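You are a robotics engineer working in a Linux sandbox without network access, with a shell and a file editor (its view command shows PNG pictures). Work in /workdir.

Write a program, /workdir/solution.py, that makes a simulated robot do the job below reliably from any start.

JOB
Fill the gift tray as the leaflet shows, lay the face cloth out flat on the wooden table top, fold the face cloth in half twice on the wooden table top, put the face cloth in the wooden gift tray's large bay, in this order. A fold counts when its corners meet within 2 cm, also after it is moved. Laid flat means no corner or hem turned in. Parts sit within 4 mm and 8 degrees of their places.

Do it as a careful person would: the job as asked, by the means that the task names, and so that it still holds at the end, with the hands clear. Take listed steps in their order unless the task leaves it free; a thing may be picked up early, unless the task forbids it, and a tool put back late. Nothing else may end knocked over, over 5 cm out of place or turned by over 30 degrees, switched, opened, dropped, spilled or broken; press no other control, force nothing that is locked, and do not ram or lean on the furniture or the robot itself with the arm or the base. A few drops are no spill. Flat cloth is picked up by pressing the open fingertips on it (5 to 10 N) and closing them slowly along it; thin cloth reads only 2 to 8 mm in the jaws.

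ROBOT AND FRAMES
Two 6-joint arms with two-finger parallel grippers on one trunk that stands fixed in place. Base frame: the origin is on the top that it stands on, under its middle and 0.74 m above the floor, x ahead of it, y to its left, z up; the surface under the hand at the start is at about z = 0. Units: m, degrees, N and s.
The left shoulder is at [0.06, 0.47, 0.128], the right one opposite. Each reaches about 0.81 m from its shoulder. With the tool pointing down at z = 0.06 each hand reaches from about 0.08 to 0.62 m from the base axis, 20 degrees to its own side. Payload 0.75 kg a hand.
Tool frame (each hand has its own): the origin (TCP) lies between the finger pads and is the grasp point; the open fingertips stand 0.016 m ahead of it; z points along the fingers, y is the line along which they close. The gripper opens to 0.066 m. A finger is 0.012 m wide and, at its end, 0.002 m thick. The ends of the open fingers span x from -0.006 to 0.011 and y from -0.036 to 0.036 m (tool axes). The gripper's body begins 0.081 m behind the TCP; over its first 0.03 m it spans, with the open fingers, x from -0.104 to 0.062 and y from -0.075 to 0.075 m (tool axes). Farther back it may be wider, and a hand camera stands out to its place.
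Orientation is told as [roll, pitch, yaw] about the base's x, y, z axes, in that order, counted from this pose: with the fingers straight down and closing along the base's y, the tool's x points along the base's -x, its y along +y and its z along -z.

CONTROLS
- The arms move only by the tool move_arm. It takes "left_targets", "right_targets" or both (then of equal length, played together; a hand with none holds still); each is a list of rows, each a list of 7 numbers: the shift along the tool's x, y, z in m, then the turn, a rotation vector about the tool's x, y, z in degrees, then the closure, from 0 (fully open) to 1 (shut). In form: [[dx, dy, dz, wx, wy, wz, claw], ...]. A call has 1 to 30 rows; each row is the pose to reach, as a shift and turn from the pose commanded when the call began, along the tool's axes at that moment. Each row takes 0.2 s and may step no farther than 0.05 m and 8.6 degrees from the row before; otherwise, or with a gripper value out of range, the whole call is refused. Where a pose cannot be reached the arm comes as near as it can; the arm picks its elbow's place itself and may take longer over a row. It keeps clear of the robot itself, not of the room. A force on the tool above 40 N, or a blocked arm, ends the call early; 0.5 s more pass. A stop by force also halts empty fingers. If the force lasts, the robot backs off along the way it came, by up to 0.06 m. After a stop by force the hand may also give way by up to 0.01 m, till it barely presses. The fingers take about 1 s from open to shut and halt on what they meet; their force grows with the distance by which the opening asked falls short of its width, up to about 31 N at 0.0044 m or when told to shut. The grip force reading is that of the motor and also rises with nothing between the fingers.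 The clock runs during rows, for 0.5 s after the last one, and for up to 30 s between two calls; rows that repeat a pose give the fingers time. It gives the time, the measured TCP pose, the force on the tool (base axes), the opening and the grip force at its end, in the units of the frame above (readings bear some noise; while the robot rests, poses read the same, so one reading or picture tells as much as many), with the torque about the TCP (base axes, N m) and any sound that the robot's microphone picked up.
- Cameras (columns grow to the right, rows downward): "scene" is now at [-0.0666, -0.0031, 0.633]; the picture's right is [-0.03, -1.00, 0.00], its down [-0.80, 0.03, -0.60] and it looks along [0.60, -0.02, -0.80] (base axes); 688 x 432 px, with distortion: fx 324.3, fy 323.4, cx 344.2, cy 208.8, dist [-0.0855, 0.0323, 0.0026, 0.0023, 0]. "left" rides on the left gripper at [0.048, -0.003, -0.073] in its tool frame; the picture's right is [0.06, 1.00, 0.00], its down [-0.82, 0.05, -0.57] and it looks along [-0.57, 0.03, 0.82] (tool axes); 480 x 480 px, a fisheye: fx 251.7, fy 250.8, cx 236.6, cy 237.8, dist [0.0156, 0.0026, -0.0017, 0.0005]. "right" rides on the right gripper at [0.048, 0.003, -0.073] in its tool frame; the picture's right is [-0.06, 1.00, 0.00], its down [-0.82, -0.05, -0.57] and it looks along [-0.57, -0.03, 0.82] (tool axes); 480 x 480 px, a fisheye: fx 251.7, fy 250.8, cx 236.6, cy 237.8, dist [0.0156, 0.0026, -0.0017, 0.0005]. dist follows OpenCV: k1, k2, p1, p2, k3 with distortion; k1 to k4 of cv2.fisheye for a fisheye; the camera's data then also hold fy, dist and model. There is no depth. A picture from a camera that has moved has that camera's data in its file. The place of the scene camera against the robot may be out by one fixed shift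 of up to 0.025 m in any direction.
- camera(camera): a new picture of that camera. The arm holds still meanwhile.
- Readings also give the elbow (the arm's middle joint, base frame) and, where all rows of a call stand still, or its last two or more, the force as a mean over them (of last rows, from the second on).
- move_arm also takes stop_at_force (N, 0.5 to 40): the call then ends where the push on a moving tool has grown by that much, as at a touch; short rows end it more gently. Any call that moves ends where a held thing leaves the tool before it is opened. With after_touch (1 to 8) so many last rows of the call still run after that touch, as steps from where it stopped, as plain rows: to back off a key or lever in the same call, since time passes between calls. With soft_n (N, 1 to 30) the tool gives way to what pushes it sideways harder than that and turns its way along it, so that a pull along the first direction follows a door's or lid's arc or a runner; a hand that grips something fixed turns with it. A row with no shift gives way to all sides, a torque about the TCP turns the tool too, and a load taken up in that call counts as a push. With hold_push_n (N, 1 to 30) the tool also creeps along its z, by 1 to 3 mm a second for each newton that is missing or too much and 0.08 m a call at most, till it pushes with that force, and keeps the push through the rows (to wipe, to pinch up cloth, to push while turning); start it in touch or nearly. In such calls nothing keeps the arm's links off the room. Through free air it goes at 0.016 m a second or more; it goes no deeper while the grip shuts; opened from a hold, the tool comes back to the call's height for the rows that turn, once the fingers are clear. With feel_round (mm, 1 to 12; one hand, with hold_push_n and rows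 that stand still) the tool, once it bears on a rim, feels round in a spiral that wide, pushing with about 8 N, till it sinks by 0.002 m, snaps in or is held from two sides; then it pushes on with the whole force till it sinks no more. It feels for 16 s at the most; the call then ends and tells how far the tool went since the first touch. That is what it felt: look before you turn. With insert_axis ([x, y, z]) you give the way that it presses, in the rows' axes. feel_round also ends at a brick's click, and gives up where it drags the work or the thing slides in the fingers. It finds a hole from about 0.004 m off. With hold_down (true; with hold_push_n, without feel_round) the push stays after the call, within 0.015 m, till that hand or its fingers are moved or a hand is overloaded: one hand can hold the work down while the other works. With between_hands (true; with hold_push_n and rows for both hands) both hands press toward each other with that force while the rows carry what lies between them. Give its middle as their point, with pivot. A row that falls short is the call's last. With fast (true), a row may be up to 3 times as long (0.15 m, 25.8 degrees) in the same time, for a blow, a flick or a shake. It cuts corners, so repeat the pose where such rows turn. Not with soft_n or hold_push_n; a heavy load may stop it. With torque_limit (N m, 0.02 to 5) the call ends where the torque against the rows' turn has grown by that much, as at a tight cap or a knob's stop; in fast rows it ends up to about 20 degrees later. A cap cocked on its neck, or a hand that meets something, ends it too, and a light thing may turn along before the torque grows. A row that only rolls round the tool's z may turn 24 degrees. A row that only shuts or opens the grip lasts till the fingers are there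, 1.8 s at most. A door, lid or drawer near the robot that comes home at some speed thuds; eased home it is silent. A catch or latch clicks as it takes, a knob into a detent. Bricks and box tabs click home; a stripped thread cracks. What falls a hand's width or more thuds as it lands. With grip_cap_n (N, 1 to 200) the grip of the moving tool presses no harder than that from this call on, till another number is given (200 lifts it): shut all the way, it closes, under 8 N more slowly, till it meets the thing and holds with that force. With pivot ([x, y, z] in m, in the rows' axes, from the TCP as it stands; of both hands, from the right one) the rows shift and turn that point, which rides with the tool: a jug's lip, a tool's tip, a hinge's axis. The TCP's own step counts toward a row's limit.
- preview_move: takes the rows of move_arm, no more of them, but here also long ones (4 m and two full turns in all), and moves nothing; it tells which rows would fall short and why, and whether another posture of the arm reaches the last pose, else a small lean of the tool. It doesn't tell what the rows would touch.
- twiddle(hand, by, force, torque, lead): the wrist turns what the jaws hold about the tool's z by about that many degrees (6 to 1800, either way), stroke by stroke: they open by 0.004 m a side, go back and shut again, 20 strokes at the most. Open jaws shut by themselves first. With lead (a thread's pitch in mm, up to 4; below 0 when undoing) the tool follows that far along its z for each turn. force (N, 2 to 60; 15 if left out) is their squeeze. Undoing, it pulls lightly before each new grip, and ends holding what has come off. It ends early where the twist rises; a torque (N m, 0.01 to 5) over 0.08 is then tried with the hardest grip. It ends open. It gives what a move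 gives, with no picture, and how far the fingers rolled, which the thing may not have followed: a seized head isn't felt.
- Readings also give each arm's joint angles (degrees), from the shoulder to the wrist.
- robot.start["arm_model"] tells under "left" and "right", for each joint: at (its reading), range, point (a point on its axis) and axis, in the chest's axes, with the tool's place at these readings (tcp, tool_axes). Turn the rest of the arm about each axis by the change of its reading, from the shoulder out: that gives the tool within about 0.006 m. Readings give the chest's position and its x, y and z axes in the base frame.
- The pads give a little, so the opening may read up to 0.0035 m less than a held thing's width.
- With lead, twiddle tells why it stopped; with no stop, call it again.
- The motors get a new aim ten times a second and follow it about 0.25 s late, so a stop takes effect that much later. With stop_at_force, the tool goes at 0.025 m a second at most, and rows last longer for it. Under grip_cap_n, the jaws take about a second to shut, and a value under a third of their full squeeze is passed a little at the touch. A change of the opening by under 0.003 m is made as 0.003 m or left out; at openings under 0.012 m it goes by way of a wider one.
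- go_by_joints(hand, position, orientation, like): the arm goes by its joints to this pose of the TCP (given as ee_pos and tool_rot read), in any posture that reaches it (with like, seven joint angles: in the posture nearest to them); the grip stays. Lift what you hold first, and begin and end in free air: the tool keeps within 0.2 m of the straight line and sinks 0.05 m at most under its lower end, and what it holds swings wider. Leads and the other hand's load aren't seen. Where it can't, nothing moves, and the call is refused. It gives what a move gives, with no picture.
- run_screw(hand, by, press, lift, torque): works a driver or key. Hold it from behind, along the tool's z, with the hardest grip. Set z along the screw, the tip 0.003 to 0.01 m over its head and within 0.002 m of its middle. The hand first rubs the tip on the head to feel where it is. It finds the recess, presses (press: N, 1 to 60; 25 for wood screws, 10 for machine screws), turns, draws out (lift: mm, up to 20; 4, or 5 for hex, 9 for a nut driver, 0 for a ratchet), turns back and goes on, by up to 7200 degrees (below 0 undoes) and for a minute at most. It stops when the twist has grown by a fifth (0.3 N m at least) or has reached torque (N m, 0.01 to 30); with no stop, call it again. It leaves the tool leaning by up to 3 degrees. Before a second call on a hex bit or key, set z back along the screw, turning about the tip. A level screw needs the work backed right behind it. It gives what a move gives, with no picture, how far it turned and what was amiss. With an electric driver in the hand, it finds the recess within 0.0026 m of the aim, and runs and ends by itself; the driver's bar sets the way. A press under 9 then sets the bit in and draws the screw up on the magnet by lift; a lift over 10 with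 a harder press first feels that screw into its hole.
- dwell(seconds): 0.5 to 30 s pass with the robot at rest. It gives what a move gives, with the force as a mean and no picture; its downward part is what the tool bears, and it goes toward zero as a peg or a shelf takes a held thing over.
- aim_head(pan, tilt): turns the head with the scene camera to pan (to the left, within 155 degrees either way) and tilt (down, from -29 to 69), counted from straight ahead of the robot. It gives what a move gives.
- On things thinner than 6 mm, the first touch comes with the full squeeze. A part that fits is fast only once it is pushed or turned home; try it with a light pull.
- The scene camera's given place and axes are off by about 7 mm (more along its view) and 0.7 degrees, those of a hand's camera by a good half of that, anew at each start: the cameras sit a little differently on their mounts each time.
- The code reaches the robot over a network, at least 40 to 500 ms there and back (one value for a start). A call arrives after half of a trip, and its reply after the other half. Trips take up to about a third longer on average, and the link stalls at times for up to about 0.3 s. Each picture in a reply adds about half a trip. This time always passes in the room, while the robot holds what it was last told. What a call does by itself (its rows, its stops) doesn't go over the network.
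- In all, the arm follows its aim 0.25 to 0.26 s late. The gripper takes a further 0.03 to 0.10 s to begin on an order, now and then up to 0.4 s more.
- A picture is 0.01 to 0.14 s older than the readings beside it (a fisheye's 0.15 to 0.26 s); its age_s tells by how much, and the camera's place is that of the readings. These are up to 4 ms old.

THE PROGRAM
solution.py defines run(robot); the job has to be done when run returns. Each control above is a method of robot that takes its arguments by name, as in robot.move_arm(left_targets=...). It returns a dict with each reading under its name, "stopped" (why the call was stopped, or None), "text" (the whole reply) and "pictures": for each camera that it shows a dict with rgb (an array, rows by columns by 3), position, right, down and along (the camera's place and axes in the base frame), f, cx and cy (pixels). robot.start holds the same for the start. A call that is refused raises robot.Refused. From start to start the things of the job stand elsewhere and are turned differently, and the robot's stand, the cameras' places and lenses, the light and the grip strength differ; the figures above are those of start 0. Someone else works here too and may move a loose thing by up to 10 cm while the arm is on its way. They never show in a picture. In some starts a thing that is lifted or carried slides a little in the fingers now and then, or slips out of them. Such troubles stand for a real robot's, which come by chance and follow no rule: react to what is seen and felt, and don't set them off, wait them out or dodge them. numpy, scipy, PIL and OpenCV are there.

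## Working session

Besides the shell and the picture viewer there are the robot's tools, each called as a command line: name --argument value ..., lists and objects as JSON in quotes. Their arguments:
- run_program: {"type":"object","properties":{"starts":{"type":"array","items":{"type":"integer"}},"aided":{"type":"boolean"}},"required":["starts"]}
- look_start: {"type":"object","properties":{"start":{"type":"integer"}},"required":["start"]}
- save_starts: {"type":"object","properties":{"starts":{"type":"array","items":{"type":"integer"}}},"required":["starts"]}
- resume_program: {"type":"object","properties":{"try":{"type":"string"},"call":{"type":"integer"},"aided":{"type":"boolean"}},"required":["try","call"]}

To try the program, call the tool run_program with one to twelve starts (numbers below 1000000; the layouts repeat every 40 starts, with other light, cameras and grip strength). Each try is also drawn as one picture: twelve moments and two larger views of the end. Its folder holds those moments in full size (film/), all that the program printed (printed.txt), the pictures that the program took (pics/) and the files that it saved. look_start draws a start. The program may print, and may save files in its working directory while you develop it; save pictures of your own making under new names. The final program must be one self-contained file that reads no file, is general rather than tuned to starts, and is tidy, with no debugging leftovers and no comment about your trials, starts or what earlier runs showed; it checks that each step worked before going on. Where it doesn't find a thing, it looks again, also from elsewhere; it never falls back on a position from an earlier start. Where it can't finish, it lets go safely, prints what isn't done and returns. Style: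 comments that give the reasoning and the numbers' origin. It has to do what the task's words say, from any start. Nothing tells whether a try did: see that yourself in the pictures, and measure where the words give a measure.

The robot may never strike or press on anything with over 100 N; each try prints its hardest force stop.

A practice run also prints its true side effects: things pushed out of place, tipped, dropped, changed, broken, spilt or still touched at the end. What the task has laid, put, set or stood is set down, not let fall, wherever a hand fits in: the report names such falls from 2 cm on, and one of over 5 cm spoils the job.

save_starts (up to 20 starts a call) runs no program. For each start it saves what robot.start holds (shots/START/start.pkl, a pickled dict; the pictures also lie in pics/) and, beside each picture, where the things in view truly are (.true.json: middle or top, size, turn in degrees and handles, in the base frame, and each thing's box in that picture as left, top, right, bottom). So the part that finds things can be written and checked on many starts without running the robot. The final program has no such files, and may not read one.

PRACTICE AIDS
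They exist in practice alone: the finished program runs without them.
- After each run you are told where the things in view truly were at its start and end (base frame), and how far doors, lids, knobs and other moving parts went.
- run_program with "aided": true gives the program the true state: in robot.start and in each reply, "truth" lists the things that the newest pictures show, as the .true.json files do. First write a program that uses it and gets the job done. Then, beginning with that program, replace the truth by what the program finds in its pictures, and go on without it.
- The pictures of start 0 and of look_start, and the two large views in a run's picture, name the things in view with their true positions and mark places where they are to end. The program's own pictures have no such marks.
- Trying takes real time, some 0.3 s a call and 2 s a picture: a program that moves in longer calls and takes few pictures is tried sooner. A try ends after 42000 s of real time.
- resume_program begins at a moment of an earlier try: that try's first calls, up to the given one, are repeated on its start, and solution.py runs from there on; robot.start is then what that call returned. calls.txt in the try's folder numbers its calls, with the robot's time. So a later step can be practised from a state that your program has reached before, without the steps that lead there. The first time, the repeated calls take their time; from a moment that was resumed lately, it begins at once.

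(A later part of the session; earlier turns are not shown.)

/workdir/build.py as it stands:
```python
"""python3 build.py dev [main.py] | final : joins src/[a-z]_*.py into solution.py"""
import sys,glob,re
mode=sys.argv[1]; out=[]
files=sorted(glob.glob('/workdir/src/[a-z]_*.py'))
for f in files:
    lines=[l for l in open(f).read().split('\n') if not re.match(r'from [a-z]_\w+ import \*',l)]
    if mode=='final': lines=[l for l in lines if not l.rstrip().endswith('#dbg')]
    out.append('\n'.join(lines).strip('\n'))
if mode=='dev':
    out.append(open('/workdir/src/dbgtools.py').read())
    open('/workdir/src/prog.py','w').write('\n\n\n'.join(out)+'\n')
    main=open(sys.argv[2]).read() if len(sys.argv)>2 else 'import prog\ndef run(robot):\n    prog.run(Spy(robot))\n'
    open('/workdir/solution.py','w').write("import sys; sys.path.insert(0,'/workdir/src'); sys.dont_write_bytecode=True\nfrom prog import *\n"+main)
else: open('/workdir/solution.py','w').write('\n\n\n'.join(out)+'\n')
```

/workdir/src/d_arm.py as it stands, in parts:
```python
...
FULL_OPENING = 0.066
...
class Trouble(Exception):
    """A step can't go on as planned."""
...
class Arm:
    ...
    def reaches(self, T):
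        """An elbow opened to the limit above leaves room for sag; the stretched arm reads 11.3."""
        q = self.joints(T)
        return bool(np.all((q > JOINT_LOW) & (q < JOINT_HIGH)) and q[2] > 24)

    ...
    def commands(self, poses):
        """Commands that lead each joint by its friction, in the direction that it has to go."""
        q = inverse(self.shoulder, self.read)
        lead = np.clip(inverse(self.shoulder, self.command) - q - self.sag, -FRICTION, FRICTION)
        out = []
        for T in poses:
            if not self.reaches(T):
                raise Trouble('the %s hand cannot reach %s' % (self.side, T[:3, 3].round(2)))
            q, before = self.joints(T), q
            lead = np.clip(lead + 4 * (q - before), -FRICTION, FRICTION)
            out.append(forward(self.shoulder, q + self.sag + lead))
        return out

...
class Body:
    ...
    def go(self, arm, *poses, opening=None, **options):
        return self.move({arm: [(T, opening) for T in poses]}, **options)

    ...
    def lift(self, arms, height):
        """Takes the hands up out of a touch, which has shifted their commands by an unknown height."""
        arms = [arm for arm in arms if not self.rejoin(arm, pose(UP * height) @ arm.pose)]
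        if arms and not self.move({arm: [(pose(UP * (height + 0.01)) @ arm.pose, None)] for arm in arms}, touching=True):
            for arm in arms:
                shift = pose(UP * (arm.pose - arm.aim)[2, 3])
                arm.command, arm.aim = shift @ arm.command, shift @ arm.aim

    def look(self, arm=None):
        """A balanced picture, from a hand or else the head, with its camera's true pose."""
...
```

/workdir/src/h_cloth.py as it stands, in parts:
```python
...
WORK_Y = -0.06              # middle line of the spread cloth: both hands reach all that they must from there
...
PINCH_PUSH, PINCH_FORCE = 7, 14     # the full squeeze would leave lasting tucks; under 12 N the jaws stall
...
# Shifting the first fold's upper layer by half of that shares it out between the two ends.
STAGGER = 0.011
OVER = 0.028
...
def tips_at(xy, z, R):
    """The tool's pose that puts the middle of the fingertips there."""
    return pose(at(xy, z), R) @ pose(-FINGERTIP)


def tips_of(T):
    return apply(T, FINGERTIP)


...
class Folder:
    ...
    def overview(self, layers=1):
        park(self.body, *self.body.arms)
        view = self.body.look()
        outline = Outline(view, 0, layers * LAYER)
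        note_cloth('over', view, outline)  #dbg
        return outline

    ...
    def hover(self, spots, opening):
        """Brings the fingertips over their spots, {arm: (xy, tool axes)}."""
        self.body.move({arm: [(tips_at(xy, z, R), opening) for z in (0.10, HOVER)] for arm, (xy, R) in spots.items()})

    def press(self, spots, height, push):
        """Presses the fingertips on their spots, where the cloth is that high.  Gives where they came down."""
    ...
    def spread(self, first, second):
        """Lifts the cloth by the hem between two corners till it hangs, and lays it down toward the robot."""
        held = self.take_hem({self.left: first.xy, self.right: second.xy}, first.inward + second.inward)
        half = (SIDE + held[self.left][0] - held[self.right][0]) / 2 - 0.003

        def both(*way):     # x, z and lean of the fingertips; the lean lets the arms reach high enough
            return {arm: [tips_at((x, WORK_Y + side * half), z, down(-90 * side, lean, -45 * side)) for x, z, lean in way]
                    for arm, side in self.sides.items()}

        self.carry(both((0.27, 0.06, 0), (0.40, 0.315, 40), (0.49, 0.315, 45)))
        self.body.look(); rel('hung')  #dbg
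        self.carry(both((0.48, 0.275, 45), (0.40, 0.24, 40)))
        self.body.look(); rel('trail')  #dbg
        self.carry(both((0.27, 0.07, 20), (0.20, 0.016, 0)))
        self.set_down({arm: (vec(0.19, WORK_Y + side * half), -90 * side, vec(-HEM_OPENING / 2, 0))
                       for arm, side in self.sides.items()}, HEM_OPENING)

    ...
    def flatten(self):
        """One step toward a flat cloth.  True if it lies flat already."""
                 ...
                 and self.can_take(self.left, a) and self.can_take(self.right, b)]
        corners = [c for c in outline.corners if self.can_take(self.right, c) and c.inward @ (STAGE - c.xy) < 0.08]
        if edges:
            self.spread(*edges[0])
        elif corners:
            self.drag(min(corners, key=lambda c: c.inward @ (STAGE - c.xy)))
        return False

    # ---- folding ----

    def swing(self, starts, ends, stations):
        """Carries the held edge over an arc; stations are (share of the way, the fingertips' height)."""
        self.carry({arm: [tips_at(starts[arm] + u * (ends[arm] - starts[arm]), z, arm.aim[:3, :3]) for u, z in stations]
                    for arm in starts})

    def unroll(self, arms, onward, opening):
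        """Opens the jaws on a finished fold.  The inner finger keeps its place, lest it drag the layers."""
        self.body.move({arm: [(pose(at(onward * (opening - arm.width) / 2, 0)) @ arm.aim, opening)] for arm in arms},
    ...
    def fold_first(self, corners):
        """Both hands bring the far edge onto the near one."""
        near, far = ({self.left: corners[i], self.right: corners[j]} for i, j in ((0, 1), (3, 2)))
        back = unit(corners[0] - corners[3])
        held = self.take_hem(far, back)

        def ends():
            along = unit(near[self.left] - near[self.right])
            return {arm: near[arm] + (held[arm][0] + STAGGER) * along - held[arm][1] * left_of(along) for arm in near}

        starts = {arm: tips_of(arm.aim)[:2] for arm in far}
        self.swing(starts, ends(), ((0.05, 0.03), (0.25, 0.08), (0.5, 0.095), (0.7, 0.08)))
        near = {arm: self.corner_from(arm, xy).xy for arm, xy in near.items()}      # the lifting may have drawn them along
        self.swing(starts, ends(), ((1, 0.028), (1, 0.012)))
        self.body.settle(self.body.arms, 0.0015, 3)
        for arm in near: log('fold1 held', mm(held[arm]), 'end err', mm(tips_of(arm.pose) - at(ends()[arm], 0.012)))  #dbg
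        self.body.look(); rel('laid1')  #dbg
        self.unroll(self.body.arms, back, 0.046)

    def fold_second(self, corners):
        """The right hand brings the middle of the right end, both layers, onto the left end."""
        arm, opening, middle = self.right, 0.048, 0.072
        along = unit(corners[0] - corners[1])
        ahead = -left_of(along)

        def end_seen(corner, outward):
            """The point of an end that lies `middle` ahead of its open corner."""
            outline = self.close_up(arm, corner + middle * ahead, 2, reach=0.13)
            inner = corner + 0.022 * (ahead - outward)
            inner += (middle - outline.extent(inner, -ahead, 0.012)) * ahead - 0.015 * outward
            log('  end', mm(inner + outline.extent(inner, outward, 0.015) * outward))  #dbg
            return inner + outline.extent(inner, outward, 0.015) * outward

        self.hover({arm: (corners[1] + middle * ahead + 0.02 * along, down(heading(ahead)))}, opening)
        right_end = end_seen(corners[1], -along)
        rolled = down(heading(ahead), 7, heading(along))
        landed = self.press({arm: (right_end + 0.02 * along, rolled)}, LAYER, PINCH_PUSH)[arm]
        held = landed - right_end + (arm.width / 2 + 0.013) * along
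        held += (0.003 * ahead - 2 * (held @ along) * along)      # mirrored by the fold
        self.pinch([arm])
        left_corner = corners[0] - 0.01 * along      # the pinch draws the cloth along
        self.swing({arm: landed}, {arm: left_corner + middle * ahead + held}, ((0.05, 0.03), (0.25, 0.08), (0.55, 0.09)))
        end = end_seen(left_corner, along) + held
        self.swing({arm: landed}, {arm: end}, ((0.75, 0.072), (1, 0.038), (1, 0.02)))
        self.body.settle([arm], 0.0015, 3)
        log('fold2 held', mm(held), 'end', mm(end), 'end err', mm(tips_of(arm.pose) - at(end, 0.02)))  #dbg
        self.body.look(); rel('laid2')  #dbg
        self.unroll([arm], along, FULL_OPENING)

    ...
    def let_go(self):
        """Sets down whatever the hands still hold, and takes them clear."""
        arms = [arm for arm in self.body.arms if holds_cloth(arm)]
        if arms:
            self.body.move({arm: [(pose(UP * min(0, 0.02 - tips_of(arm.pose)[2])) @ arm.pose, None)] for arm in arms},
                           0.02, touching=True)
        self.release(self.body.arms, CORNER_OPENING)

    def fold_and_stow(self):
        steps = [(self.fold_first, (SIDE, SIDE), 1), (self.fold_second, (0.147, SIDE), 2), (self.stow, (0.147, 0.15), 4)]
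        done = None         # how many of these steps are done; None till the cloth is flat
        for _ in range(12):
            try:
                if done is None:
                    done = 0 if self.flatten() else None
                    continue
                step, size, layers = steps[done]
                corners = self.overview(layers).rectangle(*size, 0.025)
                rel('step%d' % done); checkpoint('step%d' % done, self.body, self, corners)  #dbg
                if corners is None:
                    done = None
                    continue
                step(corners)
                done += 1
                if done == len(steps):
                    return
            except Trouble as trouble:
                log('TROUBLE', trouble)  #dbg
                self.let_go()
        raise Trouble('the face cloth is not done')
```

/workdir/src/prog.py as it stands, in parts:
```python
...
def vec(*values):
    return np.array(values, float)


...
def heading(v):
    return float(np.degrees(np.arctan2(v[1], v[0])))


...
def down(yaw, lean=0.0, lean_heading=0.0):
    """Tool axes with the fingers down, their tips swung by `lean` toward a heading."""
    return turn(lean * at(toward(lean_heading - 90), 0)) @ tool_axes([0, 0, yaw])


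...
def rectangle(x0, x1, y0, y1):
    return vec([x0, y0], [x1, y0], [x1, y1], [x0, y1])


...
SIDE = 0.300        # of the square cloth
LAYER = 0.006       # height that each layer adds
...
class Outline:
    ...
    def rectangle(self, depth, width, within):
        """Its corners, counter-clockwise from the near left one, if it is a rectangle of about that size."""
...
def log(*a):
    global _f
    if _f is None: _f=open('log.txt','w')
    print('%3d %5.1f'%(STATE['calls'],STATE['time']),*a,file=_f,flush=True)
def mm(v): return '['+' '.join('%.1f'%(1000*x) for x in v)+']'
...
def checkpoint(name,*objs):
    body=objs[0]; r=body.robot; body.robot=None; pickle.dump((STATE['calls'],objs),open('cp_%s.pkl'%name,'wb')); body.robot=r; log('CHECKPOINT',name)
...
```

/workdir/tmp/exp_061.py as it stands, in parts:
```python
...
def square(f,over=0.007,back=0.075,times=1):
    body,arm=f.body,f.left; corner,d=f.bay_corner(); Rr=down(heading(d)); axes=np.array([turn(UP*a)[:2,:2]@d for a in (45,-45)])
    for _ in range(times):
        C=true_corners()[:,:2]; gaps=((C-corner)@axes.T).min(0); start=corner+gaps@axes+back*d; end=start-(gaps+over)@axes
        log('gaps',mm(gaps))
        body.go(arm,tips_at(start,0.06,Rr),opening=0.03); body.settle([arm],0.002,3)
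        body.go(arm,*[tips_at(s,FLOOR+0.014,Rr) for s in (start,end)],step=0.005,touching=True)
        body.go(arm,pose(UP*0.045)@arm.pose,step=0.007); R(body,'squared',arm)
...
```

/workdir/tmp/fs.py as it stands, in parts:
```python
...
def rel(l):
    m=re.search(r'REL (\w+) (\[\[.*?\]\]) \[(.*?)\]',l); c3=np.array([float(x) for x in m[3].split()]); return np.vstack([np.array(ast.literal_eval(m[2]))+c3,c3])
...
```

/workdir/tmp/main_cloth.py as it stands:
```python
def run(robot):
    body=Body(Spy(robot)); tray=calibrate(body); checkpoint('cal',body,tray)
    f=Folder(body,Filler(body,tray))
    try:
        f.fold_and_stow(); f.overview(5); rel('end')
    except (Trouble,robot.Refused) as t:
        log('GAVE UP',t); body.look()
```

View /workdir/tmp/m.png

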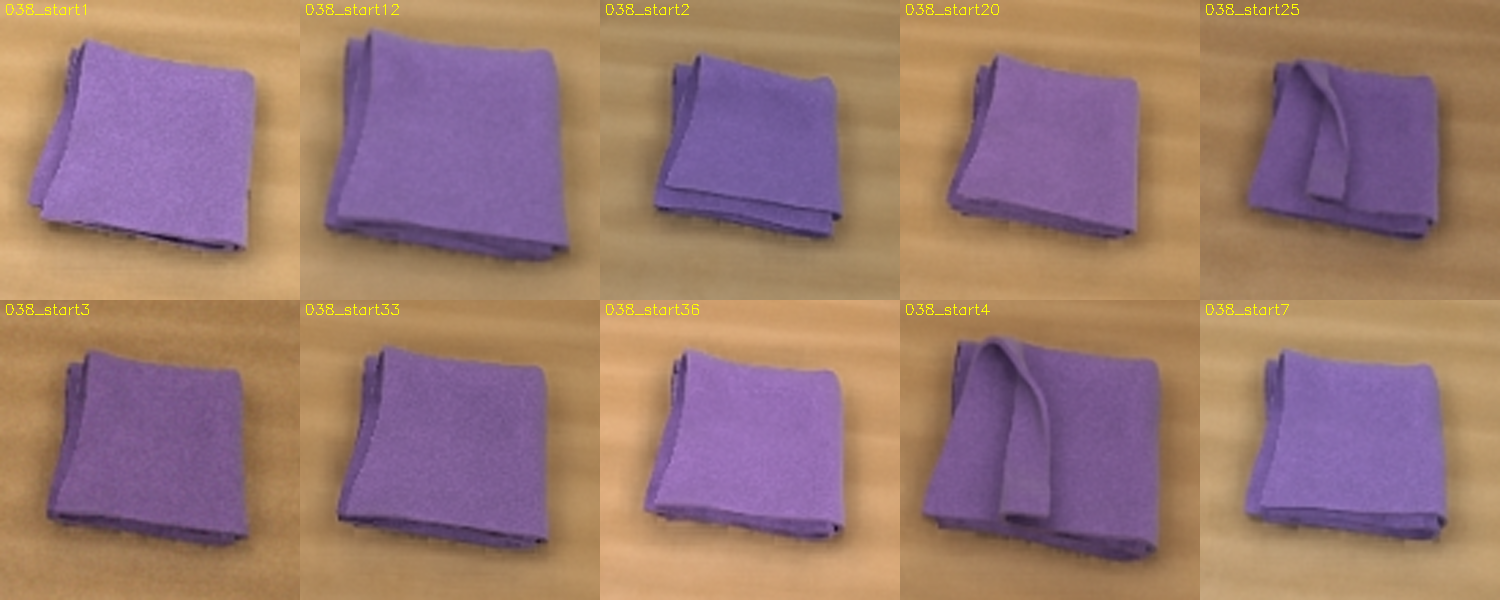

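```bash
cd /workdir; python3 - <<'E'
s=open('src/d_arm.py').read()
s=s.replace('''            if not self.reaches(T):
                raise Trouble''','''            if not self.reaches(T) and self.reaches(self.aim):      # it may start out at full stretch
                raise Trouble''')
open('src/d_arm.py','w').write(s)
s=open('src/h_cloth.py').read()
s=s.replace("STAGGER = 0.011","STAGGER = 0.009")
s=s.replace("(0.27, 0.07, 20), (0.20, 0.016, 0)","(0.255, 0.07, 20), (0.185, 0.016, 0)").replace("vec(0.19, WORK_Y + side * half)","vec(0.175, WORK_Y + side * half)")
s=s.replace('''        self.hover({arm: (corners[1] + middle * ahead + 0.02 * along, down(heading(ahead)))}, opening)
        right_end = end_seen(corners[1], -along)
        rolled = down(heading(ahead), 7, heading(along))
        landed = self.press({arm: (right_end + 0.02 * along, rolled)}, LAYER, PINCH_PUSH)[arm]
        held = landed - right_end + (arm.width / 2 + 0.013) * along
        held += (0.003 * ahead - 2 * (held @ along) * along)      # mirrored by the fold
''','''        R = down(heading(ahead))
        self.hover({arm: (corners[1] + middle * ahead + 0.022 * along, R)}, opening)
        right_end = end_seen(corners[1], -along)
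        landed = self.press({arm: (right_end + 0.022 * along, R)}, 2 * LAYER, PINCH_PUSH)[arm]
        held = landed - right_end + (arm.width / 2 + 0.011) * along
        held -= 2 * (held @ along) * along      # mirrored by the fold
''')
s=s.replace("self.body.look(); rel('laid1')  #dbg","self.body.look(self.left); self.body.look(self.right); self.body.look(); rel('laid1')  #dbg")
s=s.replace("self.body.look(); rel('laid2')  #dbg","self.body.look(arm); self.body.look(); rel('laid2')  #dbg")
s=s.replace('''    # ---- folding ----
''','''    def bring(self, corners, goal, layers):
        """Slides the cloth under the pressed fingertips, till its middle is at the goal and it lies square."""
        middle, skew = corners.mean(0), heading(corners[0] + corners[3] - corners[1] - corners[2]) - 90
        arm = self.right if self.right.reaches(tips_at(middle, 0.10, down(0))) else self.left
        self.hover({arm: (middle, down(skew))}, FULL_OPENING)
        self.press({arm: (middle, down(skew))}, layers * LAYER, 4)
        self.body.go(arm, tips_at(goal, tips_of(arm.aim)[2], down(0)), step=0.015, touching=True)
        self.body.lift([arm], 0.05)

    # ---- folding ----
''')
a=s.index("    def fold_and_stow")
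s=s[:a]+'''    def fold_and_stow(self):
        # Each step, with the cloth's size and layers before it and where its middle should be.
        steps = [(self.fold_first, (SIDE, SIDE), 1, (0.295, WORK_Y)), (self.fold_second, (0.147, SIDE), 2, (0.23, WORK_Y)),
                 (self.stow, (0.147, 0.15), 4, (0.235, 0.0))]
        done = None         # how many of these steps are done; None till the cloth is flat
        for _ in range(14):
            try:
                if done is None:
                    done = 0 if self.flatten() else None
                    continue
                step, size, layers, place = steps[done]
                corners = self.overview(layers).rectangle(*size, 0.025)
                rel('step%d' % done); checkpoint('step%d' % done, self.body, self, corners)  #dbg
                if corners is None:
                    done = None
                elif np.linalg.norm(corners.mean(0) - place) > 0.025 or abs(heading(corners[0] - corners[1]) - 90) > 10:
                    log('NOTE bring', mm(corners.mean(0) - place))  #dbg
                    self.bring(corners, place, layers)
                else:
                    step(corners)
                    done += 1
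                    if done == len(steps):
                        return
            except Trouble as trouble:
                log('TROUBLE', trouble)  #dbg
                self.let_go()
        raise Trouble('the face cloth is not done')
'''
open('src/h_cloth.py','w').write(s)
E
python3 build.py dev tmp/main_cloth.py; python3 -c "import sys; sys.path.insert(0,'src'); import prog"
```

```text
(no output)
```

run_program --starts '[10,14,28,26,6,9,11,13,15,16,18,19]' --aided true

```text
start 10: the program ran to its end; ended at 221 s after 156 calls; force stops 0; side effects: none; picture: runs/065_start10/film.png
truly, at the start (base frame, m): wooden gift tray middle [0.316, 0.44, 0.018], turned -90.0 degrees; slatted soap dish middle [0.486, 0.535, 0.024], turned -90.0 degrees; blossom bath soap middle [0.486, 0.445, 0.021], turned -90.0 degrees; hand balm tin middle [0.461, 0.324, 0.025], turned 180.0 degrees; face cloth middle [0.413, -0.368, 0.007], its own corners [[0.394, -0.416, 0.008], [0.544, -0.531, 0.024], [0.332, -0.331, 0.008], [0.318, -0.191, 0.003]], 62% lying open; wooden table top top [0.346, 0.12, 0.0], turned -90.0 degrees; wooden gift tray's large bay top [0.316, 0.487, 0.006], turned -90.0 degrees; gift board middle [0.486, 0.45, 0.004], turned -90.0 degrees; bath gift leaflet middle [0.636, 0.55, 0.133], turned -90.0 degrees
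truly, at the end (base frame, m): wooden gift tray middle [0.316, 0.44, 0.018], turned -90.0 degrees; slatted soap dish middle [0.486, 0.535, 0.024], turned -90.0 degrees; blossom bath soap middle [0.486, 0.445, 0.021], turned -90.0 degrees; hand balm tin middle [0.461, 0.324, 0.025], turned 180.0 degrees; face cloth middle [0.31, 0.493, 0.019], its own corners [[0.24, 0.566, 0.031], [0.243, 0.573, 0.022], [0.247, 0.572, 0.015], [0.241, 0.562, 0.009]], 26% lying open; wooden table top top [0.346, 0.12, 0.0], turned -90.0 degrees; wooden gift tray's large bay top [0.316, 0.487, 0.006], turned -90.0 degrees; microwave door middle [0.346, -0.804, 0.311], turned to 0.0 degrees (shut 0.0, open 100.0); gift board middle [0.486, 0.45, 0.004], turned -90.0 degrees; bath gift leaflet middle [0.636, 0.55, 0.133], turned -90.0 degrees; top left sink unit drawer middle [0.375, -0.891, 0.047], slid to 0.0 (shut 0.0, open 0.475)
truly, parts that move: microwave door turns from 0 (shut) to 100 (open) degrees: 0 at the start, 0 to 0 on the way, 0 at the end; top left sink unit drawer slides from 0 (shut) to 475 (open) mm: 0 at the start, 0 to 0 on the way, 0 at the end

start 14: the program ran to its end; ended at 283 s after 189 calls; force stops 0; side effects: none; picture: runs/065_start14/film.png
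truly, at the start (base frame, m): wooden gift tray middle [0.316, 0.44, 0.018], turned -90.0 degrees; slatted soap dish middle [0.486, 0.535, 0.024], turned -90.0 degrees; blossom bath soap middle [0.486, 0.445, 0.021], turned -90.0 degrees; hand balm tin middle [0.577, 0.254, 0.017], turned 152.0 degrees; face cloth middle [0.401, -0.354, 0.007], its own corners [[0.41, -0.405, 0.008], [0.598, -0.423, 0.024], [0.312, -0.364, 0.008], [0.227, -0.253, 0.003]], 62% lying open; wooden table top top [0.346, 0.12, 0.0], turned -90.0 degrees; wooden gift tray's large bay top [0.316, 0.487, 0.006], turned -90.0 degrees; gift board middle [0.486, 0.45, 0.004], turned -90.0 degrees
truly, at the end (base frame, m): wooden gift tray middle [0.316, 0.44, 0.018], turned -90.0 degrees; slatted soap dish middle [0.486, 0.535, 0.024], turned -90.0 degrees; blossom bath soap middle [0.486, 0.445, 0.021], turned -90.0 degrees; hand balm tin middle [0.577, 0.254, 0.017], turned 152.0 degrees; face cloth middle [0.3, 0.49, 0.019], its own corners [[0.241, 0.467, 0.035], [0.233, 0.575, 0.021], [0.236, 0.571, 0.015], [0.23, 0.557, 0.009]], 26% lying open; wooden table top top [0.346, 0.12, 0.0], turned -90.0 degrees; wooden gift tray's large bay top [0.316, 0.487, 0.006], turned -90.0 degrees; microwave door middle [0.346, -0.804, 0.311], turned to 0.0 degrees (shut 0.0, open 100.0); gift board middle [0.486, 0.45, 0.004], turned -90.0 degrees; bath gift leaflet middle [0.644, 0.539, 0.133], turned -91.0 degrees; top left sink unit drawer middle [0.375, -0.891, 0.047], slid to 0.0 (shut 0.0, open 0.475)
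truly, parts that move: microwave door turns from 0 (shut) to 100 (open) degrees: 0 at the start, 0 to 0 on the way, 0 at the end; microwave turntable turns from 0 (shut) to 90 (open) degrees: 0 at the start, 0 to 0 on the way, 0 at the end; top left sink unit drawer slides from 0 (shut) to 475 (open) mm: 0 at the start, 0 to 0 on the way, 0 at the end

start 28: the program ran to its end; ended at 266 s after 173 calls; force stops 0; side effects: none; picture: runs/065_start28/film.png
truly, at the start (base frame, m): wooden gift tray middle [0.316, 0.44, 0.018], turned -90.0 degrees; slatted soap dish middle [0.486, 0.535, 0.024], turned -90.0 degrees; blossom bath soap middle [0.486, 0.445, 0.021], turned -90.0 degrees; hand balm tin middle [0.486, 0.36, 0.025], turned -90.0 degrees; face cloth middle [0.427, -0.33, 0.007], its own corners [[0.411, -0.379, 0.008], [0.569, -0.484, 0.024], [0.345, -0.298, 0.008], [0.321, -0.159, 0.003]], 62% lying open; wooden table top top [0.346, 0.12, 0.0], turned -90.0 degrees; wooden gift tray's large bay top [0.316, 0.487, 0.006], turned -90.0 degrees; gift board middle [0.486, 0.45, 0.004], turned -90.0 degrees
truly, at the end (base frame, m): wooden gift tray middle [0.316, 0.44, 0.018], turned -90.0 degrees; slatted soap dish middle [0.486, 0.535, 0.024], turned -90.0 degrees; blossom bath soap middle [0.486, 0.445, 0.021], turned -90.0 degrees; hand balm tin middle [0.486, 0.36, 0.025], turned -90.0 degrees; face cloth middle [0.302, 0.493, 0.019], its own corners [[0.24, 0.567, 0.028], [0.24, 0.578, 0.021], [0.239, 0.574, 0.015], [0.236, 0.563, 0.009]], 27% lying open; wooden table top top [0.346, 0.12, 0.0], turned -90.0 degrees; wooden gift tray's large bay top [0.316, 0.487, 0.006], turned -90.0 degrees; microwave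 door middle [0.346, -0.804, 0.311], turned to 0.0 degrees (shut 0.0, open 100.0); gift board middle [0.486, 0.45, 0.004], turned -90.0 degrees; microwave turntable middle [0.511, -0.812, 0.219], turned to 0.0 degrees (shut 0.0, open 90.0); bath gift leaflet middle [0.636, 0.55, 0.133], turned -90.0 degrees; top left sink unit drawer middle [0.375, -0.891, 0.047], slid to 0.0 (shut 0.0, open 0.475)
truly, parts that move: microwave door turns from 0 (shut) to 100 (open) degrees: 0 at the start, 0 to 0 on the way, 0 at the end; top left sink unit drawer slides from 0 (shut) to 475 (open) mm: 0 at the start, 0 to 0 on the way, 0 at the end; microwave turntable turns from 0 (shut) to 90 (open) degrees: 0 at the start, 0 to 0 on the way, 0 at the end

start 26: the program ran to its end; ended at 278 s after 174 calls; force stops 0; side effects: none; picture: runs/065_start26/film.png
truly, at the start (base frame, m): wooden gift tray middle [0.316, 0.34, 0.018], turned -90.0 degrees; slatted soap dish middle [0.486, 0.435, 0.024], turned -90.0 degrees; blossom bath soap middle [0.486, 0.345, 0.021], turned -90.0 degrees; hand balm tin middle [0.434, 0.561, 0.017], turned -109.0 degrees; face cloth middle [0.471, -0.47, 0.007], its own corners [[0.464, -0.521, 0.008], [0.639, -0.595, 0.024], [0.384, -0.453, 0.008], [0.335, -0.322, 0.003]], 62% lying open; wooden table top top [0.346, 0.02, 0.0], turned -90.0 degrees; wooden gift tray's large bay top [0.316, 0.387, 0.006], turned -90.0 degrees; gift board middle [0.486, 0.35, 0.004], turned -90.0 degrees
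truly, at the end (base frame, m): wooden gift tray middle [0.316, 0.34, 0.018], turned -90.0 degrees; slatted soap dish middle [0.486, 0.435, 0.024], turned -90.0 degrees; blossom bath soap middle [0.486, 0.345, 0.021], turned -90.0 degrees; hand balm tin middle [0.434, 0.561, 0.017], turned -109.0 degrees; face cloth middle [0.308, 0.393, 0.019], its own corners [[0.26, 0.465, 0.029], [0.25, 0.48, 0.023], [0.246, 0.477, 0.017], [0.242, 0.471, 0.009]], 27% lying open; wooden table top top [0.346, 0.02, 0.0], turned -90.0 degrees; wooden gift tray's large bay top [0.316, 0.387, 0.006], turned -90.0 degrees; gift board middle [0.486, 0.35, 0.004], turned -90.0 degrees; microwave door middle [0.346, -0.904, 0.311], turned to 0.0 degrees (shut 0.0, open 100.0); bath gift leaflet middle [0.648, 0.448, 0.133], turned -90.0 degrees
truly, parts that move: microwave door turns from 0 (shut) to 100 (open) degrees: 0 at the start, 0 to 0 on the way, 0 at the end

start 6: the program ran to its end; ended at 271 s after 187 calls; force stops 0; side effects: none; picture: runs/065_start6/film.png
truly, at the start (base frame, m): wooden gift tray middle [0.316, 0.44, 0.018], turned -90.0 degrees; slatted soap dish middle [0.474, 0.566, 0.02], turned -170.0 degrees; blossom bath soap middle [0.486, 0.445, 0.021], turned -90.0 degrees; hand balm tin middle [0.499, 0.38, 0.025], turned 95.0 degrees; face cloth middle [0.404, -0.35, 0.007], its own corners [[0.391, -0.401, 0.008], [0.554, -0.497, 0.024], [0.32, -0.323, 0.008], [0.289, -0.185, 0.003]], 61% lying open; wooden table top top [0.346, 0.12, 0.0], turned -90.0 degrees; wooden gift tray's large bay top [0.316, 0.487, 0.006], turned -90.0 degrees; gift board middle [0.486, 0.45, 0.004], turned -90.0 degrees; bath gift leaflet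 middle [0.636, 0.55, 0.133], turned -90.0 degrees
truly, at the end (base frame, m): wooden gift tray middle [0.316, 0.44, 0.018], turned -90.0 degrees; slatted soap dish middle [0.474, 0.566, 0.02], turned -170.0 degrees; blossom bath soap middle [0.486, 0.445, 0.021], turned -90.0 degrees; hand balm tin middle [0.499, 0.38, 0.025], turned 95.0 degrees; face cloth middle [0.307, 0.493, 0.02], its own corners [[0.244, 0.561, 0.032], [0.25, 0.573, 0.022], [0.244, 0.575, 0.017], [0.238, 0.57, 0.009]], 27% lying open; wooden table top top [0.346, 0.12, 0.0], turned -90.0 degrees; wooden gift tray's large bay top [0.316, 0.487, 0.006], turned -90.0 degrees; microwave door middle [0.346, -0.804, 0.311], turned to 0.0 degrees (shut 0.0, open 100.0); gift board middle [0.486, 0.45, 0.004], turned -90.0 degrees; bath gift leaflet middle [0.636, 0.55, 0.133], turned -90.0 degrees; top left sink unit drawer middle [0.375, -0.891, 0.047], slid to 0.0 (shut 0.0, open 0.475)
truly, parts that move: microwave door turns from 0 (shut) to 100 (open) degrees: 0 at the start, 0 to 0 on the way, 0 at the end; top left sink unit drawer slides from 0 (shut) to 475 (open) mm: 0 at the start, 0 to 0 on the way, 0 at the end

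start 9: the program ran to its end; ended at 234 s after 160 calls; force stops 0; side effects: none; picture: runs/065_start9/film.png
truly, at the start (base frame, m): wooden gift tray middle [0.316, 0.44, 0.018], turned -90.0 degrees; slatted soap dish middle [0.486, 0.535, 0.024], turned -90.0 degrees; blossom bath soap middle [0.486, 0.445, 0.021], turned -90.0 degrees; hand balm tin middle [0.465, 0.379, 0.025], turned 169.0 degrees; face cloth middle [0.375, -0.344, 0.007], its own corners [[0.348, -0.389, 0.008], [0.478, -0.527, 0.024], [0.301, -0.294, 0.008], [0.31, -0.154, 0.003]], 62% lying open; wooden table top top [0.346, 0.12, 0.0], turned -90.0 degrees; wooden gift tray's large bay top [0.316, 0.487, 0.006], turned -90.0 degrees; gift board middle [0.486, 0.45, 0.004], turned -90.0 degrees; bath gift leaflet middle [0.636, 0.55, 0.133], turned -90.0 degrees
truly, at the end (base frame, m): wooden gift tray middle [0.316, 0.44, 0.018], turned -90.0 degrees; slatted soap dish middle [0.486, 0.535, 0.024], turned -90.0 degrees; blossom bath soap middle [0.486, 0.445, 0.021], turned -90.0 degrees; hand balm tin middle [0.465, 0.379, 0.025], turned 169.0 degrees; face cloth middle [0.301, 0.491, 0.019], its own corners [[0.229, 0.558, 0.03], [0.235, 0.57, 0.023], [0.235, 0.565, 0.016], [0.223, 0.555, 0.009]], 26% lying open; wooden table top top [0.346, 0.12, 0.0], turned -90.0 degrees; wooden gift tray's large bay top [0.316, 0.487, 0.006], turned -90.0 degrees; microwave door middle [0.346, -0.804, 0.311], turned to 0.0 degrees (shut 0.0, open 100.0); gift board middle [0.486, 0.45, 0.004], turned -90.0 degrees; microwave turntable middle [0.511, -0.812, 0.219], turned to 0.0 degrees (shut 0.0, open 90.0); bath gift leaflet middle [0.636, 0.55, 0.133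], turned -90.0 degrees; top left sink unit drawer middle [0.375, -0.891, 0.047], slid to 0.0 (shut 0.0, open 0.475)
truly, parts that move: microwave door turns from 0 (shut) to 100 (open) degrees: 0 at the start, 0 to 0 on the way, 0 at the end; top left sink unit drawer slides from 0 (shut) to 475 (open) mm: 0 at the start, 0 to 0 on the way, 0 at the end; microwave turntable turns from 0 (shut) to 90 (open) degrees: 0 at the start, 0 to 0 on the way, 0 at the end

start 11: the program ran to its end; ended at 226 s after 161 calls; force stops 0; side effects: none; picture: runs/065_start11/film.png
truly, at the start (base frame, m): wooden gift tray middle [0.309, 0.423, 0.018], turned -88.0 degrees; slatted soap dish middle [0.486, 0.535, 0.024], turned -90.0 degrees; blossom bath soap middle [0.486, 0.445, 0.021], turned -90.0 degrees; hand balm tin middle [0.432, 0.208, 0.017], turned -79.0 degrees; face cloth middle [0.463, -0.336, 0.007], its own corners [[0.469, -0.388, 0.008], [0.656, -0.419, 0.024], [0.374, -0.341, 0.008], [0.297, -0.224, 0.003]], 62% lying open; wooden table top top [0.346, 0.12, 0.0], turned -90.0 degrees; wooden gift tray's large bay top [0.307, 0.47, 0.006], turned -88.0 degrees; gift board middle [0.486, 0.45, 0.004], turned -90.0 degrees
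truly, at the end (base frame, m): wooden gift tray middle [0.309, 0.423, 0.018], turned -88.0 degrees; slatted soap dish middle [0.486, 0.535, 0.024], turned -90.0 degrees; blossom bath soap middle [0.486, 0.445, 0.021], turned -90.0 degrees; hand balm tin middle [0.432, 0.208, 0.017], turned -79.0 degrees; face cloth middle [0.291, 0.474, 0.019], its own corners [[0.224, 0.456, 0.034], [0.229, 0.559, 0.025], [0.228, 0.554, 0.016], [0.221, 0.543, 0.009]], 27% lying open; wooden table top top [0.346, 0.12, 0.0], turned -90.0 degrees; wooden gift tray's large bay top [0.307, 0.47, 0.006], turned -88.0 degrees; microwave door middle [0.346, -0.804, 0.311], turned to 0.0 degrees (shut 0.0, open 100.0); gift board middle [0.486, 0.45, 0.004], turned -90.0 degrees; bath gift leaflet middle [0.636, 0.55, 0.133], turned -90.0 degrees; top left sink unit drawer middle [0.375, -0.891, 0.047], slid to 0.0 (shut 0.0, open 0.475)
truly, parts that move: microwave door turns from 0 (shut) to 100 (open) degrees: 0 at the start, 0 to 0 on the way, 0 at the end; top left sink unit drawer slides from 0 (shut) to 475 (open) mm: 0 at the start, 0 to 0 on the way, 0 at the end

start 13: the program ran to its end; ended at 365 s after 206 calls; force stops 0; side effects: none; picture: runs/065_start13/film.png
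truly, at the start (base frame, m): wooden gift tray middle [0.31, 0.454, 0.018], turned -90.0 degrees; slatted soap dish middle [0.486, 0.535, 0.024], turned -90.0 degrees; blossom bath soap middle [0.486, 0.445, 0.021], turned -90.0 degrees; hand balm tin middle [0.375, 0.233, 0.017], turned 13.0 degrees; face cloth middle [0.367, -0.361, 0.007], its own corners [[0.35, -0.41, 0.008], [0.504, -0.519, 0.024], [0.285, -0.326, 0.008], [0.266, -0.187, 0.003]], 62% lying open; wooden table top top [0.346, 0.12, 0.0], turned -90.0 degrees; wooden gift tray's large bay top [0.31, 0.501, 0.006], turned -90.0 degrees; microwave door middle [0.346, -0.804, 0.311], turned to 0.0 degrees (shut 0.0, open 100.0); gift board middle [0.486, 0.45, 0.004], turned -90.0 degrees
truly, at the end (base frame, m): wooden gift tray middle [0.31, 0.454, 0.018], turned -90.0 degrees; slatted soap dish middle [0.486, 0.535, 0.024], turned -90.0 degrees; blossom bath soap middle [0.486, 0.445, 0.021], turned -90.0 degrees; hand balm tin middle [0.375, 0.233, 0.017], turned 13.0 degrees; face cloth middle [0.31, 0.509, 0.019], its own corners [[0.243, 0.584, 0.031], [0.247, 0.593, 0.022], [0.251, 0.59, 0.015], [0.245, 0.578, 0.009]], 27% lying open; wooden table top top [0.346, 0.12, 0.0], turned -90.0 degrees; wooden gift tray's large bay top [0.31, 0.501, 0.006], turned -90.0 degrees; microwave door middle [0.346, -0.804, 0.311], turned to 0.0 degrees (shut 0.0, open 100.0); gift board middle [0.486, 0.45, 0.004], turned -90.0 degrees; bath gift leaflet middle [0.636, 0.55, 0.133], turned -90.0 degrees; top left sink unit drawer middle [0.375, -0.891, 0.047], slid to 0.0 (shut 0.0, open 0.475)
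truly, parts that move: microwave door turns from 0 (shut) to 100 (open) degrees: 0 at the start, 0 to 0 on the way, 0 at the end; top left sink unit drawer slides from 0 (shut) to 475 (open) mm: 0 at the start, 0 to 0 on the way, 0 at the end

start 15: the program ran to its end; ended at 240 s after 156 calls; force stops 0; side effects: none; picture: runs/065_start15/film.png
truly, at the start (base frame, m): wooden gift tray middle [0.309, 0.446, 0.018], turned -93.0 degrees; slatted soap dish middle [0.486, 0.535, 0.024], turned -90.0 degrees; blossom bath soap middle [0.486, 0.445, 0.021], turned -90.0 degrees; hand balm tin middle [0.491, 0.267, 0.017], turned -52.0 degrees; face cloth middle [0.49, -0.331, 0.007], its own corners [[0.474, -0.381, 0.008], [0.634, -0.483, 0.024], [0.406, -0.3, 0.008], [0.381, -0.162, 0.003]], 62% lying open; wooden table top top [0.346, 0.12, 0.0], turned -90.0 degrees; wooden gift tray's large bay top [0.311, 0.493, 0.006], turned -93.0 degrees; gift board middle [0.486, 0.45, 0.004], turned -90.0 degrees; bath gift leaflet middle [0.636, 0.55, 0.133], turned -90.0 degrees
truly, at the end (base frame, m): wooden gift tray middle [0.309, 0.446, 0.018], turned -93.0 degrees; slatted soap dish middle [0.486, 0.535, 0.024], turned -90.0 degrees; blossom bath soap middle [0.486, 0.445, 0.021], turned -90.0 degrees; hand balm tin middle [0.491, 0.267, 0.017], turned -52.0 degrees; face cloth middle [0.307, 0.5, 0.019], its own corners [[0.237, 0.571, 0.03], [0.241, 0.582, 0.021], [0.243, 0.577, 0.015], [0.24, 0.569, 0.009]], 26% lying open; wooden table top top [0.346, 0.12, 0.0], turned -90.0 degrees; wooden gift tray's large bay top [0.311, 0.493, 0.006], turned -93.0 degrees; microwave door middle [0.346, -0.804, 0.311], turned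 to 0.0 degrees (shut 0.0, open 100.0); gift board middle [0.486, 0.45, 0.004], turned -90.0 degrees; bath gift leaflet middle [0.636, 0.55, 0.133], turned -90.0 degrees; top left sink unit drawer middle [0.375, -0.891, 0.047], slid to 0.0 (shut 0.0, open 0.475)
truly, parts that move: microwave door turns from 0 (shut) to 100 (open) degrees: 0 at the start, 0 to 0 on the way, 0 at the end; microwave turntable turns from 0 (shut) to 90 (open) degrees: 0 at the start, 0 to 0 on the way, 0 at the end; top left sink unit drawer slides from 0 (shut) to 475 (open) mm: 0 at the start, 0 to 0 on the way, 0 at the end

start 16: the program ran to its end; ended at 263 s after 183 calls; force stops 0; side effects: none; picture: runs/065_start16/film.png
truly, at the start (base frame, m): wooden gift tray middle [0.316, 0.44, 0.018], turned -90.0 degrees; slatted soap dish middle [0.486, 0.535, 0.024], turned -90.0 degrees; blossom bath soap middle [0.486, 0.445, 0.021], turned -90.0 degrees; hand balm tin middle [0.48, 0.326, 0.025], turned -63.0 degrees; face cloth middle [0.385, -0.354, 0.007], its own corners [[0.389, -0.405, 0.008], [0.574, -0.442, 0.024], [0.296, -0.355, 0.008], [0.222, -0.236, 0.003]], 62% lying open; wooden table top top [0.346, 0.12, 0.0], turned -90.0 degrees; wooden gift tray's large bay top [0.316, 0.487, 0.006], turned -90.0 degrees; gift board middle [0.486, 0.45, 0.004], turned -90.0 degrees; bath gift leaflet middle [0.636, 0.55, 0.133], turned -90.0 degrees
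truly, at the end (base frame, m): wooden gift tray middle [0.316, 0.44, 0.018], turned -90.0 degrees; slatted soap dish middle [0.486, 0.535, 0.024], turned -90.0 degrees; blossom bath soap middle [0.486, 0.445, 0.021], turned -90.0 degrees; hand balm tin middle [0.48, 0.326, 0.025], turned -63.0 degrees; face cloth middle [0.303, 0.49, 0.018], its own corners [[0.237, 0.563, 0.031], [0.24, 0.572, 0.021], [0.239, 0.569, 0.016], [0.231, 0.56, 0.009]], 27% lying open; wooden table top top [0.346, 0.12, 0.0], turned -90.0 degrees; wooden gift tray's large bay top [0.316, 0.487, 0.006], turned -90.0 degrees; microwave door middle [0.346, -0.804, 0.311], turned to 0.0 degrees (shut 0.0, open 100.0); gift board middle [0.486, 0.45, 0.004], turned -90.0 degrees; bath gift leaflet middle [0.636, 0.55, 0.133], turned -90.0 degrees; top left sink unit drawer middle [0.375, -0.891, 0.047], slid to 0.0 (shut 0.0, open 0.475)
truly, parts that move: microwave door turns from 0 (shut) to 100 (open) degrees: 0 at the start, 0 to 0 on the way, 0 at the end; top left sink unit drawer slides from 0 (shut) to 475 (open) mm: 0 at the start, 0 to 0 on the way, 0 at the end

start 18: the program ran to its end; ended at 242 s after 174 calls; force stops 0; side effects: none; picture: runs/065_start18/film.png
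truly, at the start (base frame, m): wooden gift tray middle [0.31, 0.441, 0.018], turned -90.0 degrees; slatted soap dish middle [0.476, 0.576, 0.02], turned 167.0 degrees; blossom bath soap middle [0.501, 0.422, 0.021], turned -5.0 degrees; hand balm tin middle [0.468, 0.337, 0.025], turned 16.0 degrees; face cloth middle [0.488, -0.343, 0.007], its own corners [[0.474, -0.393, 0.008], [0.636, -0.491, 0.024], [0.404, -0.315, 0.008], [0.374, -0.177, 0.003]], 62% lying open; wooden table top top [0.346, 0.12, 0.0], turned -90.0 degrees; wooden gift tray's large bay top [0.31, 0.488, 0.006], turned -90.0 degrees; gift board middle [0.486, 0.45, 0.004], turned -90.0 degrees; bath gift leaflet middle [0.639, 0.546, 0.133], turned -91.0 degrees
truly, at the end (base frame, m): wooden gift tray middle [0.31, 0.441, 0.018], turned -90.0 degrees; slatted soap dish middle [0.476, 0.576, 0.02], turned 167.0 degrees; blossom bath soap middle [0.501, 0.422, 0.021], turned -5.0 degrees; hand balm tin middle [0.468, 0.337, 0.025], turned 16.0 degrees; face cloth middle [0.297, 0.493, 0.019], its own corners [[0.234, 0.566, 0.031], [0.237, 0.577, 0.022], [0.24, 0.578, 0.016], [0.229, 0.564, 0.009]], 27% lying open; wooden table top top [0.346, 0.12, 0.0], turned -90.0 degrees; wooden gift tray's large bay top [0.31, 0.488, 0.006], turned -90.0 degrees; microwave door middle [0.346, -0.804, 0.311], turned to 0.0 degrees (shut 0.0, open 100.0); gift board middle [0.486, 0.45, 0.004], turned -90.0 degrees; bath gift leaflet middle [0.639, 0.546, 0.133], turned -91.0 degrees; top left sink unit drawer middle [0.375, -0.891, 0.047], slid to 0.0 (shut 0.0, open 0.475)
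truly, parts that move: microwave door turns from 0 (shut) to 100 (open) degrees: 0 at the start, 0 to 0 on the way, 0 at the end; top left sink unit drawer slides from 0 (shut) to 475 (open) mm: 0 at the start, 0 to 0 on the way, 0 at the end

start 19: the program ran to its end; ended at 284 s after 167 calls; force stops 0; side effects: none; picture: runs/065_start19/film.png
truly, at the start (base frame, m): wooden gift tray middle [0.311, 0.435, 0.018], turned -89.0 degrees; slatted soap dish middle [0.486, 0.535, 0.024], turned -90.0 degrees; blossom bath soap middle [0.486, 0.445, 0.021], turned -90.0 degrees; hand balm tin middle [0.513, 0.295, 0.021], turned 107.0 degrees; face cloth middle [0.455, -0.367, 0.007], its own corners [[0.45, -0.419, 0.008], [0.626, -0.489, 0.024], [0.368, -0.353, 0.008], [0.316, -0.222, 0.003]], 61% lying open; wooden table top top [0.346, 0.12, 0.0], turned -90.0 degrees; wooden gift tray's large bay top [0.31, 0.482, 0.006], turned -89.0 degrees; gift board middle [0.486, 0.45, 0.004], turned -90.0 degrees
truly, at the end (base frame, m): wooden gift tray middle [0.311, 0.435, 0.018], turned -89.0 degrees; slatted soap dish middle [0.486, 0.535, 0.024], turned -90.0 degrees; blossom bath soap middle [0.486, 0.445, 0.021], turned -90.0 degrees; hand balm tin middle [0.513, 0.295, 0.021], turned 107.0 degrees; face cloth middle [0.3, 0.49, 0.019], its own corners [[0.245, 0.565, 0.029], [0.236, 0.574, 0.021], [0.239, 0.572, 0.015], [0.234, 0.559, 0.009]], 27% lying open; wooden table top top [0.346, 0.12, 0.0], turned -90.0 degrees; wooden gift tray's large bay top [0.31, 0.482, 0.006], turned -89.0 degrees; microwave door middle [0.346, -0.804, 0.311], turned to 0.0 degrees (shut 0.0, open 100.0); gift board middle [0.486,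 0.45, 0.004], turned -90.0 degrees; microwave turntable middle [0.512, -0.812, 0.219], turned to 0.0 degrees (shut 0.0, open 90.0); bath gift leaflet middle [0.64, 0.555, 0.133], turned -90.0 degrees
truly, parts that move: top left sink unit drawer slides from 0 (shut) to 475 (open) mm: 0 at the start, 0 to 0 on the way, 0 at the end; microwave door turns from 0 (shut) to 100 (open) degrees: 0 at the start, 0 to 0 on the way, 0 at the end; microwave turntable turns from 0 (shut) to 90 (open) degrees: 0 at the start, 0 to 0 on the way, 0 at the end
```

```bash
cd /workdir; python3 tmp/fs.py 065
```

```text
065/10   F1 w(  5, 10) L(  3,  7) R( -1, 12) drift( -4, -1) | F2 w(  8) c0(  3,  5) c1(  3, 14) c2(  1,  6) max 14 | ST w( 18) d0( -4, -1) d2(  5,  4) max 12  
065/11   F1 w(  6,  5) L(  6,  8) R(  0, 12) drift( -3, -1) | F2 w(  8) c0(  1,-69) c1(  6, 12) c2(  3,  6) max 81 | ST w( 19) d0(  2,-18) d2(  4,  5) max 103  
065/13   F1 w(  5,  5) L(  3,  8) R(  0, 11) drift( -2, -3) | F2 w(  8) c0(  0,  5) c1(  1, 15) c2(  0,  8) max 15 | ST w( 17) d0( -2,  1) d2(  6,  4) max 15   the face cloth was not held  the face cloth was not held
065/14   F1 w(  5,  5) L(  6, 10) R( -3, 13) drift( -2,  1) | F2 w(  8) c0(  0,-70) c1( -1, 12) c2(  2, 10) max 82 | ST w( 22) d0( 11,-20) d2(  4,  4) max 108 bring [24.9 10.1]  the face cloth was not held  the face cloth was not held
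065/15   F1 w(  5, 11) L(  2,  4) R(  1, 10) drift( -1,  0) | F2 w(  8) c0(  2, -0) c1(  4, 12) c2( -1,  3) max 12 | ST w( 18) d0( -5,  2) d2(  4,  5) max 13  
065/16   F1 w(  5, 12) L(  5,  5) R(  3, 10) drift(  1,  1) | F2 w(  7) c0( -2,-67) c1(  7, 10) c2(  2,  5) max 77 | ST w( 19) d0(  8, 70) d2(  6,  4) max 15   the face cloth was not held
065/18   F1 w(  6,  6) L(  8,  8) R( -2, 11) drift( -3,  3) | F2 w(  8) c0(  8,  1) c1(  6, 10) c2(  5,  8) max 12 | ST w( 18) d0( -3,  1) d2(  6,  6) max 18   the face cloth was not held
065/19   F1 w(  5,  5) L( -0,  9) R( -8, 14) drift(  2, -2) | F2 w(  8) c0(  7,  6) c1( -0, 17) c2( -2, 10) max 17 | ST w( 20) d0(  4, -0) d2(  7,  3) max 15  
065/26   F1 w(  5,  6) L(  0,  6) R(-12, 13) drift(  1, -2) | F2 w( 10) c0( 18, -9) c1(  7, 10) c2( -1,  6) max 24 | ST w( 19) d0(  0,  3) d2(  5, -0) max 19 bring [16.9 22.7] 
065/28   F1 w(  5,  5) L(  2, 10) R( -9, 16) drift(  2,  3) | F2 w( 10) c0(  5,  9) c1(  6, 18) c2( -0,  9) max 18 | ST w( 18) d0( -1, -5) d2(  3,  2) max 16 bring [15.2 24.7] 
065/6    F1 w(  5,  6) L(  5,  4) R(  8,  0) drift(  0,  1) | F2 w( 13) c0(  0,-12) c1( 13,  7) c2(  3,  4) max 23 | ST w( 20) d0(  6,  3) d2(  3,  1) max 14  
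065/9    F1 w(  5, 12) L(  7,  6) R(  3, 11) drift( -1,  0) | F2 w(  8) c0(  0,-60) c1(  6, 14) c2(  4,  6) max 74 | ST w( 21) d0(  6, 63) d2(  8,  4) max 19  
f1L (  4,  7)+-(  3,  2) f1R ( -2, 11)+-(  5,  4) e2 (  4,-22)+-(  5, 32) c1 (  5, 12)+-(  4,  3) st (  2,  8)+-(  5, 27) end ( 37, 31)+-( 29, 34)
```

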